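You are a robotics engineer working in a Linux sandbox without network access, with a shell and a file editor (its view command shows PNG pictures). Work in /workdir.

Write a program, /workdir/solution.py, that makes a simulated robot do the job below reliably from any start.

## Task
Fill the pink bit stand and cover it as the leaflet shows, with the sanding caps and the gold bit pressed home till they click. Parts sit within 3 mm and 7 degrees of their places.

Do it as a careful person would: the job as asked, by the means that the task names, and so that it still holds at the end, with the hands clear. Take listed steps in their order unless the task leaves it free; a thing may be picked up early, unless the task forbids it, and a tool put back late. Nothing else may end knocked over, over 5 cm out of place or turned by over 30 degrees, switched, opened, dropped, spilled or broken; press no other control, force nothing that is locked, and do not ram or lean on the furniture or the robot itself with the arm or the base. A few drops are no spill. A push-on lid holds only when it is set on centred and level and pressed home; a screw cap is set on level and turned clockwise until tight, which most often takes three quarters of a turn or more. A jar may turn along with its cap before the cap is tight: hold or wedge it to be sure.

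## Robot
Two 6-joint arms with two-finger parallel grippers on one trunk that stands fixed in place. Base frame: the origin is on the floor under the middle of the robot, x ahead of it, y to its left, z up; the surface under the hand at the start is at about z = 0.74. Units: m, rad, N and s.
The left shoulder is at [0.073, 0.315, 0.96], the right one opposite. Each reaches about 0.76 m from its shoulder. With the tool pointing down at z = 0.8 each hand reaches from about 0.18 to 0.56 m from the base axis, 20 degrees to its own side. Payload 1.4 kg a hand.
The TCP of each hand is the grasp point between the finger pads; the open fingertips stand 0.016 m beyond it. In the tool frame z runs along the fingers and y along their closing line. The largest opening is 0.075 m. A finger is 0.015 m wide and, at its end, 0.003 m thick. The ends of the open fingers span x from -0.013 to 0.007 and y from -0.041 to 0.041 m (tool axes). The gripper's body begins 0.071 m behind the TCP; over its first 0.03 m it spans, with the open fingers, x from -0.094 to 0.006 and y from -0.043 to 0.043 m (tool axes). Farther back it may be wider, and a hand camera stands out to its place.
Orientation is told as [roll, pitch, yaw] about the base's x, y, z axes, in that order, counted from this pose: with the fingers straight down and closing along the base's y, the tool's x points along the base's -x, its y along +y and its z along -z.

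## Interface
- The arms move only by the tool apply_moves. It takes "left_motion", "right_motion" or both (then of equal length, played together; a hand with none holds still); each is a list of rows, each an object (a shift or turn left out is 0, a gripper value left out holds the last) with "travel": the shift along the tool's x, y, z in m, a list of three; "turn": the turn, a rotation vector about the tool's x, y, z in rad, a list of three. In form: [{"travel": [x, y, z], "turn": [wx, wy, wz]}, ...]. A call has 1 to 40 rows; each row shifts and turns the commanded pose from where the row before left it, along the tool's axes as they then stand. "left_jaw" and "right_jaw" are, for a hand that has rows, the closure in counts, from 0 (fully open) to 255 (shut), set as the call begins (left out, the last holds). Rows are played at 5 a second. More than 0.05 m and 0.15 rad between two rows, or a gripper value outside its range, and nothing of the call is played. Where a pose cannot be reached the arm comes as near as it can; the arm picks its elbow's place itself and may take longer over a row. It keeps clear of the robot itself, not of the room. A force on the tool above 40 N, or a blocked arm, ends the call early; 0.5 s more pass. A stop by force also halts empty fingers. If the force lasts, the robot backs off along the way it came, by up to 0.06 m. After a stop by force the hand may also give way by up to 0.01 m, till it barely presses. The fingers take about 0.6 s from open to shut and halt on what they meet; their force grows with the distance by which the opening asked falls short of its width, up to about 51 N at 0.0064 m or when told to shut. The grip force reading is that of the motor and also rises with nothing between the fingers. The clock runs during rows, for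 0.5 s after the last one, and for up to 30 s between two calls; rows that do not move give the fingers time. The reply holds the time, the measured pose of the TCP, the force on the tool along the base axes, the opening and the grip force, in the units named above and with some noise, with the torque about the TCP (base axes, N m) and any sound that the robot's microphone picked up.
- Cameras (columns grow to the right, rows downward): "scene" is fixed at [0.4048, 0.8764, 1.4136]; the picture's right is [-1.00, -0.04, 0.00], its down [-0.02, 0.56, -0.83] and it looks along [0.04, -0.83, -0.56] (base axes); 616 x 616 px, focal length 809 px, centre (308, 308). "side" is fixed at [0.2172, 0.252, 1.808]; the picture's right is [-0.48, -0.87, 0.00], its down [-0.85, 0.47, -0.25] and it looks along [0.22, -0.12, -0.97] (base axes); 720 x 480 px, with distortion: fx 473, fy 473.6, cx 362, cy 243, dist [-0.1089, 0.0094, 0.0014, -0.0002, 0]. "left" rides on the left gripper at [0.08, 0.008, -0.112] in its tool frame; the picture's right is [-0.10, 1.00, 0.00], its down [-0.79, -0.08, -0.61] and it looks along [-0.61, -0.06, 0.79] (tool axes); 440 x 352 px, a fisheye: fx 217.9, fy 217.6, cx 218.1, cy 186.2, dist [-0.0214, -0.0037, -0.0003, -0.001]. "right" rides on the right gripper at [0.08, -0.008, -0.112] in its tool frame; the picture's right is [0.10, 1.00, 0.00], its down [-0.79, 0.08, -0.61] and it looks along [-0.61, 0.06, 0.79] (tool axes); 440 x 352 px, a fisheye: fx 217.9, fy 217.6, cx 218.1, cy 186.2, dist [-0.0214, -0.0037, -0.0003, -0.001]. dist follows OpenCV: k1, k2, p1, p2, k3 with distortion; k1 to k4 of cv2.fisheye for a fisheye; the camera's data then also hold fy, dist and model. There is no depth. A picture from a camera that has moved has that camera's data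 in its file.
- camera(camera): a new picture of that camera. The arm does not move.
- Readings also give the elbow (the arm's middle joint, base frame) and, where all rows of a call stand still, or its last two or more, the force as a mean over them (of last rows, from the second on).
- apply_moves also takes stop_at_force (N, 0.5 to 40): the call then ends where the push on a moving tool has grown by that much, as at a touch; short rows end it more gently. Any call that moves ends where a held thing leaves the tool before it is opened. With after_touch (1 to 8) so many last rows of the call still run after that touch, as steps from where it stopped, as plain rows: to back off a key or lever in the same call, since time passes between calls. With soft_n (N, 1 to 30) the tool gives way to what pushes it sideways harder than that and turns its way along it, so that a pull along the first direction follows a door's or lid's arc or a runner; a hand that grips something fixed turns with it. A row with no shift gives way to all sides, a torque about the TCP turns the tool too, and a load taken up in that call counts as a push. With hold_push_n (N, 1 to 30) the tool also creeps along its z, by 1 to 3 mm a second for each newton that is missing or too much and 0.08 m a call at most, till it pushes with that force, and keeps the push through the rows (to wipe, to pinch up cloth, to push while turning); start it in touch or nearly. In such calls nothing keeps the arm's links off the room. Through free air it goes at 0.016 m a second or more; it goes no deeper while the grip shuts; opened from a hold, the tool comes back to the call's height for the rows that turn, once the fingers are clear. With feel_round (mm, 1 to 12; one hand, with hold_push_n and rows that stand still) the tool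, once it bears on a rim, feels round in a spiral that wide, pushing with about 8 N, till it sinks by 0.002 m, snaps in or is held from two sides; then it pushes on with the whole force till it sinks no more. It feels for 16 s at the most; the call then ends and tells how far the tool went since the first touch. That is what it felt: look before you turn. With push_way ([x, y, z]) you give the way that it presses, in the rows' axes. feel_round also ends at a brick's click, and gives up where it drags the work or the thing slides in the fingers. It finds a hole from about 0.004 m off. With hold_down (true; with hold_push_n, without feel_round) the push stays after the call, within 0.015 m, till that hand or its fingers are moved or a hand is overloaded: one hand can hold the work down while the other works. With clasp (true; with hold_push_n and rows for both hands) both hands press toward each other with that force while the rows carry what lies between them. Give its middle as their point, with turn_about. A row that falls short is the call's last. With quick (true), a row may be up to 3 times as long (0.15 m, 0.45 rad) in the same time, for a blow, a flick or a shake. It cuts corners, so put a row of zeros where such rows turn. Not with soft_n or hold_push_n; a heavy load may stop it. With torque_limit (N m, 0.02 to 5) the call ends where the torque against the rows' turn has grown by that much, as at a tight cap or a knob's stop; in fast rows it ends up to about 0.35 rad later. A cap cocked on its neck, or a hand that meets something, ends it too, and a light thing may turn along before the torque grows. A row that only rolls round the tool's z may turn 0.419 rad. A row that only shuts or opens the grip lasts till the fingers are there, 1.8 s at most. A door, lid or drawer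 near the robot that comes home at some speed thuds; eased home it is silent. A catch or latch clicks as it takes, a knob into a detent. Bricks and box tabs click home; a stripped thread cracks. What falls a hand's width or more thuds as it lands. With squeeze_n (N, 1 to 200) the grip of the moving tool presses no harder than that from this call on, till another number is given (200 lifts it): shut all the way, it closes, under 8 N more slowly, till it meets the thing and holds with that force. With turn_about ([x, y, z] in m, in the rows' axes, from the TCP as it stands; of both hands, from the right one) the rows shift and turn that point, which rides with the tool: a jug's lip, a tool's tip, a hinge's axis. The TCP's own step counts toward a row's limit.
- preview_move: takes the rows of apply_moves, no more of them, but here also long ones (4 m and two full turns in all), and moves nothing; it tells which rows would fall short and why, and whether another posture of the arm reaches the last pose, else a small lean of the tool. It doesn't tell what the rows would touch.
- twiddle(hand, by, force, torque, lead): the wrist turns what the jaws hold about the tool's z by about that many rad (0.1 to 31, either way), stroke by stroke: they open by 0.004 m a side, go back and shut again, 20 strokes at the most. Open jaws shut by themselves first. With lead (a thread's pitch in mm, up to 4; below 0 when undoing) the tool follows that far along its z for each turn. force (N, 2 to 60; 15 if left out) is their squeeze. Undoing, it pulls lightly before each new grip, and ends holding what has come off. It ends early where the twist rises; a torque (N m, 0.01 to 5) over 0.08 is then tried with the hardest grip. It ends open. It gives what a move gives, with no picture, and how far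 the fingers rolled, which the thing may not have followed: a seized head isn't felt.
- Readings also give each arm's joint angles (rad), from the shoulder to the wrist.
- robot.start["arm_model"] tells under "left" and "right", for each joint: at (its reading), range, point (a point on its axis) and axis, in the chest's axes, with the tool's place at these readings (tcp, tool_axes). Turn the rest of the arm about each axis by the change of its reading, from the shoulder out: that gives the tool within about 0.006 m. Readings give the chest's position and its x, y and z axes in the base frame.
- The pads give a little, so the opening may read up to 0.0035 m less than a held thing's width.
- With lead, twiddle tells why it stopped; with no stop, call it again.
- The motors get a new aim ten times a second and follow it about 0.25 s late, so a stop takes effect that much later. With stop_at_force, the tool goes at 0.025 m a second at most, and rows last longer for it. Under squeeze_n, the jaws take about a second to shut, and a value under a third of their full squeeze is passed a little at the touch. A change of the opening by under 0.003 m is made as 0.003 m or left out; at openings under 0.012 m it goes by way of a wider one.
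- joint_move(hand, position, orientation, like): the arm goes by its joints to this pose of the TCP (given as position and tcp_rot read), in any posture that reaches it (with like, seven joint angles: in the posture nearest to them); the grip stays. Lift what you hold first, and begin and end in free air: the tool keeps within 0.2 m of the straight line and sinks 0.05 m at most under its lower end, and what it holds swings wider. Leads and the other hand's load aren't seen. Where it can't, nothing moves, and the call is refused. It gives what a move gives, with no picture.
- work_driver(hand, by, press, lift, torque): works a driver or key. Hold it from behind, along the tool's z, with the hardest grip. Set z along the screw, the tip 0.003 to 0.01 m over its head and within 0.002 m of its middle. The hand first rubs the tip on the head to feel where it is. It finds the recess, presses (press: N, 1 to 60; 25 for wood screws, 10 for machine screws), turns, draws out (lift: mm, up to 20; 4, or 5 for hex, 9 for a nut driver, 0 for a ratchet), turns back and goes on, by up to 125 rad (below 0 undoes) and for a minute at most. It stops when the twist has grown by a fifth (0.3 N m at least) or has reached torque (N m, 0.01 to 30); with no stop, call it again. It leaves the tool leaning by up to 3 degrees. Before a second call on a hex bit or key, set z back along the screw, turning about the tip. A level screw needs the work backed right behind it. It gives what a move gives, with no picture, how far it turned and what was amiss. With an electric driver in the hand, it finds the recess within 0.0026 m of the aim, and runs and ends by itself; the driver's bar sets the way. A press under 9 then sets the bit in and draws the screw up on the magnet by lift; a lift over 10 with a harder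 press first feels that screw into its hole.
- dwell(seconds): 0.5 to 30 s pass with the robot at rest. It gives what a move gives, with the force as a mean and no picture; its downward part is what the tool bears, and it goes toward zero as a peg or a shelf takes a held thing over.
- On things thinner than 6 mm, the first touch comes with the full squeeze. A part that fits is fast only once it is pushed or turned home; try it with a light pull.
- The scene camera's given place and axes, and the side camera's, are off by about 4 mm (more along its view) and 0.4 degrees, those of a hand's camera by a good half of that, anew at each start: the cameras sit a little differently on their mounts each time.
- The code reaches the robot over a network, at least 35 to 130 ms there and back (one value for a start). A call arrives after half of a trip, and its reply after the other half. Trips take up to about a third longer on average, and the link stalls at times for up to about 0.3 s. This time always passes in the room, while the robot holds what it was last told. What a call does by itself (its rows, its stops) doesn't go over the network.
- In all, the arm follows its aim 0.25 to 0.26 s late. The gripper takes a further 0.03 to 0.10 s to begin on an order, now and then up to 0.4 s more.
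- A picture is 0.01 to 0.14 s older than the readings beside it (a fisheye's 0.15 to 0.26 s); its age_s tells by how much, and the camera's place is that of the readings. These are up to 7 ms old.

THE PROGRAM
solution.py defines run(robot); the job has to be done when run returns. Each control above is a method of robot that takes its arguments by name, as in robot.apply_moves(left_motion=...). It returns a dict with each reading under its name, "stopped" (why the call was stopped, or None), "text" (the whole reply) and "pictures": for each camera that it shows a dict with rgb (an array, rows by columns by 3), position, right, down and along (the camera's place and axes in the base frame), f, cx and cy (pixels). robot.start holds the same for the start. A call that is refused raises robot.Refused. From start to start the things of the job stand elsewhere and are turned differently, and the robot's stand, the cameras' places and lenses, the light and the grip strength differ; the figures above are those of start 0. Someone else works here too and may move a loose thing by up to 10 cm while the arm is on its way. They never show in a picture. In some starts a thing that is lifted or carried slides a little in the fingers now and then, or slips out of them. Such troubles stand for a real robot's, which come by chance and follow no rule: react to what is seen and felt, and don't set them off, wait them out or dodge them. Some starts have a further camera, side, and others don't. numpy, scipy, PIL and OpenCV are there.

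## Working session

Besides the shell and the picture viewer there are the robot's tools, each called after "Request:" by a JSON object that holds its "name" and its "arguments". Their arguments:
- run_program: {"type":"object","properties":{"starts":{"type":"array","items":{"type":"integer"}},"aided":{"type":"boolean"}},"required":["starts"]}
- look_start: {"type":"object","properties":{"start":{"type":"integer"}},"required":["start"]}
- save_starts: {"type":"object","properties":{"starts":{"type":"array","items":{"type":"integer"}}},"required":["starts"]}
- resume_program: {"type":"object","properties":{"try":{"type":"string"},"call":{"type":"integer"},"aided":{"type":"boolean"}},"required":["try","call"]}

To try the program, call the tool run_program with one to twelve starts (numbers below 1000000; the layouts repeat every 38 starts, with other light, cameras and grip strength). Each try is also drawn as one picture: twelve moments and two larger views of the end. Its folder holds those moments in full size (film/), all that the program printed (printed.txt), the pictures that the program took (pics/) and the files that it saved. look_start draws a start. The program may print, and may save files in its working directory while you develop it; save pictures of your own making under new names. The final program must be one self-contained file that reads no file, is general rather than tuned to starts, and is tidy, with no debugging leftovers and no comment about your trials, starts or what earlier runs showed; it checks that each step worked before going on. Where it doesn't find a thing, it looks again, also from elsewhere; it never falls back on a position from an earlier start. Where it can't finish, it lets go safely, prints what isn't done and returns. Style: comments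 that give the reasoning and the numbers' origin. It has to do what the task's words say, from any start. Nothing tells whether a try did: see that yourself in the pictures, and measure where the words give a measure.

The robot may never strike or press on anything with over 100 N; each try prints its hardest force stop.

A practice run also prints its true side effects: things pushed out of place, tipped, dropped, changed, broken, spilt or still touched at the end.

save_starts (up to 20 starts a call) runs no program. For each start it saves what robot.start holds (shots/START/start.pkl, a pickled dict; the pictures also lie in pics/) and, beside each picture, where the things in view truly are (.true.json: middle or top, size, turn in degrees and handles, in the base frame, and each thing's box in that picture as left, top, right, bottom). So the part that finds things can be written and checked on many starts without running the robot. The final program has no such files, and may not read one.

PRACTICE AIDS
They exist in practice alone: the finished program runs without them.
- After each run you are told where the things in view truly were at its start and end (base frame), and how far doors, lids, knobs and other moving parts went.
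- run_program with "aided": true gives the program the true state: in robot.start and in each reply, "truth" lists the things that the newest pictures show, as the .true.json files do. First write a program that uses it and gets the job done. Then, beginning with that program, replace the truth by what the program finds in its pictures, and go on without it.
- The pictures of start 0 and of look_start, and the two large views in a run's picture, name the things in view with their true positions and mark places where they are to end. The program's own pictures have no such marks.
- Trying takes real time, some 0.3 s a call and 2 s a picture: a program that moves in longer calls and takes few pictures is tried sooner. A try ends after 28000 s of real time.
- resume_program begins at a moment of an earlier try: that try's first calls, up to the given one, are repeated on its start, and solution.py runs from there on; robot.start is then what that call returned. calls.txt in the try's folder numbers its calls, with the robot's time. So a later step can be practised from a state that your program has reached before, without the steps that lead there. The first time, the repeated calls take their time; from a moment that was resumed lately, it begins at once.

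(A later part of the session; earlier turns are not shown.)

```bash
cd /workdir; ls; wc -l src/*.py; cat src/a_base.py src/b_arm.py
```

```text
__pycache__
big1.py
big2.py
big3.py
big4.py
cache_fit1.pkl
cache_fit10.pkl
cache_fit14.pkl
cache_fit18.pkl
cache_fit2.pkl
cache_fit23.pkl
cache_fit25.pkl
cache_fit3.pkl
cache_fit31.pkl
cache_fit37.pkl
cache_fit4.pkl
cache_fit5.pkl
cache_fit6.pkl
cache_fit8.pkl
cache_pk1.pkl
cache_pk2.pkl
cache_pk3.pkl
cache_pk4.pkl
cal1.py
cal10.py
cal2.py
cal3.py
cal4.py
cal5.py
cal6.py
cal7.py
cal8.py
cal9.py
cal_0.pkl
cal_38.pkl
cal_76.pkl
cal_all.pkl
cal_arm.pkl
cal_e.pkl
cal_f.pkl
col1.py
colors0.py
common.py
crop.py
d3.sh
det1.py
det2.py
det3.py
dev.py
dev2.py
devrig.py
dv.py
dv2.py
dv3.py
feas.py
fing.py
fing2.py
fing3.py
fing4.py
ga1.py
ga2.py
geo1.py
geo2.py
h_plan_grid.bak
hard1.py
ho1.py
kin.py
mont.py
mos.py
mos2.py
o1.txt
o2.txt
ov1.py
own_left.pkl
own_right.pkl
pics
plan1.py
plan2.py
prof.py
reach1.py
rep1.py
runs
shots
solution.py
src
start0
stat1.py
stat2.py
sv.py
t_phys.py
view
views_left.pkl
  254 src/a_base.py
  159 src/b_arm.py
  291 src/c_marks.py
  162 src/d_track.py
  100 src/e_room.py
  184 src/f_rig.py
  316 src/g_parts.py
  180 src/h_plan.py
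   83 src/i_gauge.py
   55 src/j_scene.py
 1784 total
import copy
import functools

import cv2
import numpy as np
from scipy import ndimage

MM = 0.001
DEG = np.pi / 180
TABLE = 0.74                       # height of the table top; the world frame is tied to it
EX, EY, UP = np.eye(3)
HANDS = ("left", "right")
OTHER = {"left": "right", "right": "left"}
DOWN_POSE = np.diag([-1.0, 1.0, -1.0])   # tool axes when roll, pitch and yaw read zero
RANDOM = np.random.default_rng(0)


# ---------------------------------------------------------------- geometry

def unit(v):
    v = np.asarray(v, float)
    return v / np.maximum(np.linalg.norm(v, axis=-1, keepdims=True), 1e-12)


def norm(v):
    return np.linalg.norm(v, axis=-1)


def cross(a, b):
    """np.cross without its overhead, which dominates on arrays as small as these."""
    a, b = np.asarray(a, float), np.asarray(b, float)
    return a[..., [1, 2, 0]] * b[..., [2, 0, 1]] - a[..., [2, 0, 1]] * b[..., [1, 2, 0]]


def rot(v):
    return cv2.Rodrigues(np.array(v, float))[0]


def rotvec(R):
    v = 0.5 * np.array([R[2, 1] - R[1, 2], R[0, 2] - R[2, 0], R[1, 0] - R[0, 1]])
    s, c = np.sqrt(v @ v), 0.5 * (R[0, 0] + R[1, 1] + R[2, 2] - 1)
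    if c < -0.99:
        return cv2.Rodrigues(np.ascontiguousarray(R))[0].ravel()
    return v * (np.arctan2(s, c) / s) if s > 1e-12 else v


def angle(a, b):
    return np.arctan2(norm(cross(a, b)), np.sum(np.multiply(a, b), -1))


def turn_onto(a, b):
    """The least rotation that takes direction a to direction b."""
    return rot(unit(cross(a, b)) * angle(a, b))


def across(axis):
    """Two unit vectors square to an axis and to each other."""
    u = unit(cross(axis, EX if abs(axis[0]) < 0.8 else EY))
    return u, cross(axis, u)


def frame(R=None, p=(0, 0, 0)):
    M = np.eye(4)
    if R is not None:
        M[:3, :3] = R
    M[:3, 3] = p
    return M


def flat_frame(x, y, yaw):
    """Frame of a thing that stands on the table."""
    return frame(rot(UP * yaw), (x, y, TABLE))


def inverse(M):
    return frame(M[:3, :3].T, -M[:3, :3].T @ M[:3, 3])


def carry(M, points):
    return np.asarray(points, float) @ M[:3, :3].T + M[:3, 3]


def shifted(M, d):
    return frame(M[:3, :3], M[:3, 3] + d)


def nudge(v):
    """Small motion from six numbers: shift, then rotation vector."""
    return frame(rot(v[3:]), v[:3])


def twist(M):
    """The six numbers of a small motion."""
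    return np.r_[M[:3, 3], rotvec(M[:3, :3])]


def blend(A, B, t):
    turn = rotvec(A[:3, :3].T @ B[:3, :3])
    return frame(A[:3, :3] @ rot(turn * t), A[:3, 3] + (B[:3, 3] - A[:3, 3]) * t)


def gap(A, B):
    """Distance and angle between two poses."""
    return norm(A[:3, 3] - B[:3, 3]), norm(rotvec(A[:3, :3].T @ B[:3, :3]))


def circle(n):
    a = (np.arange(n) + 0.5) * 2 * np.pi / n
    return np.stack([np.cos(a), np.sin(a), 0 * a], 1)


def grid(xs, ys, z):
    return np.stack(np.broadcast_arrays(np.asarray(xs)[:, None], np.asarray(ys)[None, :], z), -1)


class Box:
    """A box given by two corners in a frame of its own."""

    def __init__(self, low, high, colour=None, M=np.eye(4)):
        self.low, self.high = np.array(low, float), np.array(high, float)
        self.colour, self.M = colour, M

    def at(self, M):
        return Box(self.low, self.high, self.colour, M @ self.M)

    def local(self, points):
        return (points - self.M[:3, 3]) @ self.M[:3, :3]

    def corners(self):
        pick = np.array([[i, j, k] for i in (0, 1) for j in (0, 1) for k in (0, 1)])
        return carry(self.M, np.where(pick, self.high, self.low))

    def distance(self, points):
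        """Signed distance, negative inside."""
        p = self.local(points)
        d = np.maximum(self.low - p, p - self.high)
        return norm(np.maximum(d, 0)) + np.minimum(d.max(-1), 0)

    def entry(self, eye, points):
        """Where the sight lines to the points enter the box (1 = at the point), inf if never."""
        o = self.local(eye)
        d = self.local(points) - o
        d = np.where(np.abs(d) < 1e-9, 1e-9, d)
        a, b = (self.low - o) / d, (self.high - o) / d
        near, far = np.minimum(a, b).max(-1), np.maximum(a, b).min(-1)
        return np.where((near < far) & (far > 0), near, np.inf)


# ---------------------------------------------------------------- pictures

WOOD = np.array([165.0, 135.0, 102.0])   # every picture is balanced to show the table like this
FISHEYE_RIM = 1.03                       # radius of the lit part of a hand's picture, in focal lengths


class View:
    """One picture with its lens, its corrected pose and the pixels that show the room."""

    def __init__(self, camera, picture):
        self.camera = camera
        self.raw = picture["rgb"]
        self.rgb = self.raw.astype(np.float32)
        self.focal = np.array([picture["f"], picture.get("fy", picture["f"])], float)
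        self.centre = np.array([picture["cx"], picture["cy"]], float)
        self.model, self.dist = picture.get("model"), picture.get("dist")
        axes = np.array([picture["right"], picture["down"], picture["along"]], float).T
        u, _, vt = np.linalg.svd(axes)
        self.told = frame(u @ vt, picture["position"])
        self.pose = self.told
        self.free = np.zeros(self.raw.shape[:2], np.uint8)
        self.free[2:-2, 2:-2] = 1
        if self.model == "fisheye":        # its picture is round, and black in the corners
            v, u = np.indices(self.free.shape)
            self.free[np.hypot(u - self.centre[0], v - self.centre[1]) > FISHEYE_RIM * self.focal[0]] = 0
        self.marks = []                    # the landmarks that gave its pose
        self.shared = {}                   # images derived from it, made when first needed

    @property
    def eye(self):
        return self.pose[:3, 3]

    def seen_from(self, M):
        """The same picture, with its pose given in the frame M."""
        view = copy.copy(self)
        view.pose = inverse(M) @ self.pose
        return view

    def lens(self, c):
        """Pixels of points given in the camera's frame."""
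        if self.model == "fisheye":
            r = np.maximum(np.hypot(c[..., 0], c[..., 1]), 1e-9)
            t = np.minimum(np.arctan2(r, c[..., 2]), 1.6)
            t2, k = t * t, self.dist
            xy = c[..., :2] * (t * (1 + t2 * (k[0] + t2 * (k[1] + t2 * (k[2] + t2 * k[3])))) / r)[..., None]
        else:
            xy = c[..., :2] / np.maximum(c[..., 2:], 1e-3)
        return xy * self.focal + self.centre

    def project(self, points):
        return self.lens((points - self.eye) @ self.pose[:3, :3])

    def rays(self, uv):
        """Unit sight lines of pixels, in the world's axes."""
        xy = (np.asarray(uv, float) - self.centre) / self.focal
        if self.model != "fisheye":
            c = unit(np.concatenate([xy, np.ones_like(xy[..., :1])], -1))
        else:
            bent = np.maximum(norm(xy), 1e-9)
            t, k = bent, self.dist
            for _ in range(5):
                t2 = np.minimum(t * t, 2.5)
                t = bent / (1 + t2 * (k[0] + t2 * (k[1] + t2 * (k[2] + t2 * k[3]))))
            c = np.concatenate([xy * (np.sin(t) / bent)[..., None], np.cos(t)[..., None]], -1)
        return c @ self.pose[:3, :3].T

    def scale(self, points):
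        """Pixels per metre at these points."""
        return self.focal[0] / norm(points - self.eye)

    def read(self, uv, image=None, how=cv2.INTER_LINEAR):
        """Values of the picture (or of an image of its size) at pixel positions of any shape."""
        image = self.rgb if image is None else image
        flat = np.asarray(uv, np.float32).reshape(-1, 2)
        n, width = len(flat), min(max(len(flat), 1), 4096)      # remap takes no longer rows
        padded = np.zeros((max(-(-n // width), 1) * width, 2), np.float32)
        padded[:n] = flat
        out = cv2.remap(image, padded.reshape(-1, width, 2), None, how)
        return out.reshape((-1,) + image.shape[2:])[:n].reshape(np.shape(uv)[:-1] + image.shape[2:])

    def shows(self, uv):
        return self.read(uv, self.free, cv2.INTER_NEAREST) > 0

    def without(self, clouds, margin):
        """The same picture, less the convex hulls of some point clouds widened by some pixels."""
        view = copy.copy(self)
        view.free = self.free.copy()
        for points in clouds:
            c = (points - self.eye) @ self.pose[:3, :3]
            uv = self.lens(c[c[:, 2] > 0.1 * norm(c)])
            if len(uv) >= 3:
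                hull = cv2.convexHull(np.round(np.clip(uv, -3000, 3000)).astype(np.int32))
                cv2.fillConvexPoly(view.free, hull, 0)
                if margin:
                    cv2.polylines(view.free, [hull], True, 0, 2 * margin)
        return view

    def balance(self, last_gain):
        """Take out colour cast and exposure, with the bare wood as the reference."""
        uv = self.project(grid(np.arange(0.24, 0.66, 0.006), np.arange(-0.5, 0.55, 0.006), TABLE))
        c = self.read(uv[self.shows(uv)])
        wood = c[(c[:, 0] > 1.02 * c[:, 1]) & (c[:, 0] < 1.45 * c[:, 1]) & (c[:, 1] > 1.1 * c[:, 2])
                 & (c[:, 0] > 60) & (c[:, 0] < 250)]
        gain = WOOD / np.median(wood, 0) if len(wood) > 200 else last_gain
        self.rgb = self.raw.astype(np.float32) * gain.astype(np.float32)
        return gain
from a_base import *


# ---------------------------------------------------------------- the arms
# Lengths and ranges are those of robot.start["arm_model"]. Both arms are built alike: a turn about
# the upright, three pitch joints, a yaw joint and a roll, whose axis passes 44 mm beside the TCP.

SHOULDER = {"left": np.array([0.06, 0.3, 0.96]), "right": np.array([0.06, -0.3, 0.96])}
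UPPER_ARM, FOREARM, FOREARM_RISE, WRIST, HAND, HAND_OFFSET = 0.264, 0.245, 0.06, 0.074, 0.1663, 0.044
JOINT_AXES = (2, 1, 1, 1, 2, 0)
ELBOW_KINK = np.arctan2(FOREARM_RISE, FOREARM)
LOW_LIMIT = np.array([-2.0, -1.536, ELBOW_KINK + 0.2 - np.pi / 2, -1.536, -1.536, -2.06])
HIGH_LIMIT = np.array([2.0, 2.06, 1.48, 1.536, 1.536, 2.06])


def spin(axis, angles):
    """Frames turned about one of their own axes, for an array of angles."""
    M = np.zeros(np.shape(angles) + (4, 4))
    a, b = (axis + 1) % 3, (axis + 2) % 3
    M[..., axis, axis] = M[..., 3, 3] = 1
    M[..., a, a] = M[..., b, b] = np.cos(angles)
    M[..., b, a] = np.sin(angles)
    M[..., a, b] = -M[..., b, a]
    return M


def twist_slopes(M, point):
    """Shift of a point and turn (world axes) for each of the six small motions of frame M."""
    R = M[:3, :3]
    return np.block([[R, cross(R.T, point - M[:3, 3]).T], [np.zeros((3, 3)), R]])


class Arm:
    """Kinematics of one arm, as its motors read it and as it truly is. The difference is a small
    motion ahead of each joint, one at the TCP and one at the camera's mount."""

    def __init__(self, hand):
        self.shoulder = SHOULDER[hand]
        steps = (self.shoulder, (0.02, 0, 0), (0, 0, UPPER_ARM), (FOREARM, 0, FOREARM_RISE), (WRIST, 0, 0), (0, 0, 0))
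        self.links = [frame(None, p) for p in steps] + [frame(rot(EY * np.pi / 2), (HAND, 0, -HAND_OFFSET))]
        self.mount = np.eye(4)             # the camera in the tool's frame, as it is given
        self.set_errors(np.zeros(48))

    def set_errors(self, x):
        small = [nudge(v) for v in x.reshape(8, 6)]
        self.true_links = [link @ e for link, e in zip(self.links, small)]
        self.true_mount = self.mount @ small[7]

    def chain(self, q, links):
        """The frames ahead of the six joints, then the tool's. q may hold many postures."""
        frames = [links[0]]
        for i, axis in enumerate(JOINT_AXES):
            frames.append(frames[-1] @ spin(axis, q[..., i]) @ links[i + 1])
        return frames

    def read_pose(self, q):
        return self.chain(q, self.links)[-1]

    def pose(self, q):
        return self.chain(q, self.true_links)[-1]

    def jacobian(self, q, point):
        frames = self.chain(q, self.true_links)
        return np.stack([twist_slopes(M, point)[:, 3 + axis] for M, axis in zip(frames, JOINT_AXES)], 1)

    def read_angles(self, M):
        """The posture (elbow up) in which the motors read the pose M."""
        x, z = M[..., :3, 0], M[..., :3, 2]
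        w = M[..., :3, 3] - HAND * z - HAND_OFFSET * x - self.shoulder
        base = np.arctan2(w[..., 1], w[..., 0])
        R = spin(2, -base)[..., :3, :3] @ M[..., :3, :3]
        pitch = np.arctan2(-R[..., 2, 2], R[..., 0, 2])
        yaw = np.arcsin(np.clip(R[..., 1, 2], -1, 1))
        R = (spin(2, -yaw) @ spin(1, -pitch))[..., :3, :3] @ R
        roll = np.arctan2(R[..., 1, 0], -R[..., 2, 0])
        out = np.hypot(w[..., 0], w[..., 1]) - 0.02 - WRIST * np.cos(pitch)
        up = w[..., 2] + WRIST * np.sin(pitch)
        fore = np.hypot(FOREARM, FOREARM_RISE)
        bend = np.arccos(np.clip((out * out + up * up - UPPER_ARM ** 2 - fore ** 2) / (2 * UPPER_ARM * fore), -1, 1))
        lean = np.arctan2(out, up) - np.arctan2(fore * np.sin(bend), UPPER_ARM + fore * np.cos(bend))
        elbow = bend + ELBOW_KINK - np.pi / 2
        return np.stack([base, lean, elbow, pitch - lean - elbow, yaw, roll], -1)

    def angles(self, M, passes=4):
        """The posture in which the tool truly has the pose M; each pass gains a digit."""
        q = self.read_angles(M)
        for _ in range(passes):
            q = self.read_angles(self.read_pose(q) @ np.linalg.inv(self.pose(q)) @ M)
        return q


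def leeway(q):
    """Least distance of a posture from the joints' limits; negative if it is out of reach."""
    return np.minimum(q - LOW_LIMIT, HIGH_LIMIT - q).min(-1)


def reading_pose(reply, hand):
    roll, pitch, yaw = reply[hand + "_tcp_rot"]
    return frame(rot(UP * yaw) @ rot(EY * pitch) @ rot(EX * roll) @ DOWN_POSE, reply[hand + "_position"])


# ---------------------------------------------------------------- the shape of a hand
# From the robot's data and from pictures that one hand took of the other. A finger is a wedge:
# straight on the camera's side, flaring on the other, and thicker toward its root.

TIP, FINGER_EDGE, WIDE_OPEN = 0.016, 0.0065, 0.075
FINGER_Z = np.array([-0.071, -0.052, -0.046, -0.033, -0.012, 0.004, TIP])
FINGER_FLARE = np.array([-0.094, -0.094, -0.072, -0.050, -0.030, -0.016, -0.003])
FINGER_THICK = np.array([0.030, 0.027, 0.023, 0.0165, 0.0075, 0.0046, 0.0025])
HAND_BOXES = [Box((-0.094, -0.050, -0.100), (0.007, 0.050, -0.062)),      # body
              Box((-0.076, -0.032, -0.200), (-0.012, 0.032, -0.100)),     # motor and roll joint
              Box((-0.012, -0.010, -0.130), (0.070, 0.010, -0.112)),      # camera's boom
              Box((0.070, -0.020, -0.137), (0.102, 0.020, -0.103))]       # camera
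# A rougher cover of the same, to keep the two arms apart: x, y, z and radius.
HAND_BALLS = np.array([(-3, 0, 0, 20), (-15, 0, -28, 35), (-15, 25, -70, 42), (-15, -25, -70, 42), (-70, 25, -72, 42),
                       (-70, -25, -72, 42), (-44, 0, -125, 48), (-44, 0, -170, 50), (30, 0, -121, 25),
                       (86, 0, -120, 31)]) * MM


def within_pad(p):
    """How far points (tool frame) lie inside the fingers' side view; 0.7 is the cosine of the flare."""
    x, z = p[..., 0], p[..., 2]
    return np.minimum(np.minimum(FINGER_EDGE - x, TIP - z), 0.7 * (x - np.interp(z, FINGER_Z, FINGER_FLARE)))


def finger_distance(p, opening):
    """Signed distance of points (tool frame) from the nearer finger."""
    y, z = np.abs(p[..., 1]) - opening / 2, p[..., 2]
    a = np.maximum(-within_pad(p), FINGER_Z[0] - z)
    b = np.maximum(-y, 0.95 * (y - np.interp(z, FINGER_Z, FINGER_THICK)))
    return np.hypot(np.maximum(a, 0), np.maximum(b, 0)) + np.minimum(np.maximum(a, b), 0)


def hand_distance(p, opening):
    d = finger_distance(p, opening)
    behind = p[..., 2] < -0.02
    d[behind] = np.min([d[behind]] + [box.distance(p[behind]) for box in HAND_BOXES], 0)
    return d


def shut_hand():
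    """Points on the edges of a shut hand, dense at the fingertips, and how each moves as it opens."""
    rows = []
    for z in (TIP, 0.012, 0.007, 0.001, -0.005, -0.012, -0.022, -0.033, -0.046, -0.052):
        flare, thick = np.interp(z, FINGER_Z, FINGER_FLARE), np.interp(z, FINGER_Z, FINGER_THICK)
        rows += [(x, side * y, z, side / 2) for x in np.linspace(flare, FINGER_EDGE, 3)
                 for y in (0, thick) for side in (-1, 1)]
    for box in HAND_BOXES:
        xs, ys, zs = np.linspace(box.low, box.high, 3).T
        rows += [(x, y, z, 0) for x in xs for y in ys for z in zs]
    rows = np.array(rows)
    return rows[:, :3], rows[:, 3:] * EY


SHUT_HAND, HAND_SPREAD = shut_hand()


def hand_points(opening):
    return SHUT_HAND + np.asarray(opening)[..., None, None] * HAND_SPREAD
```

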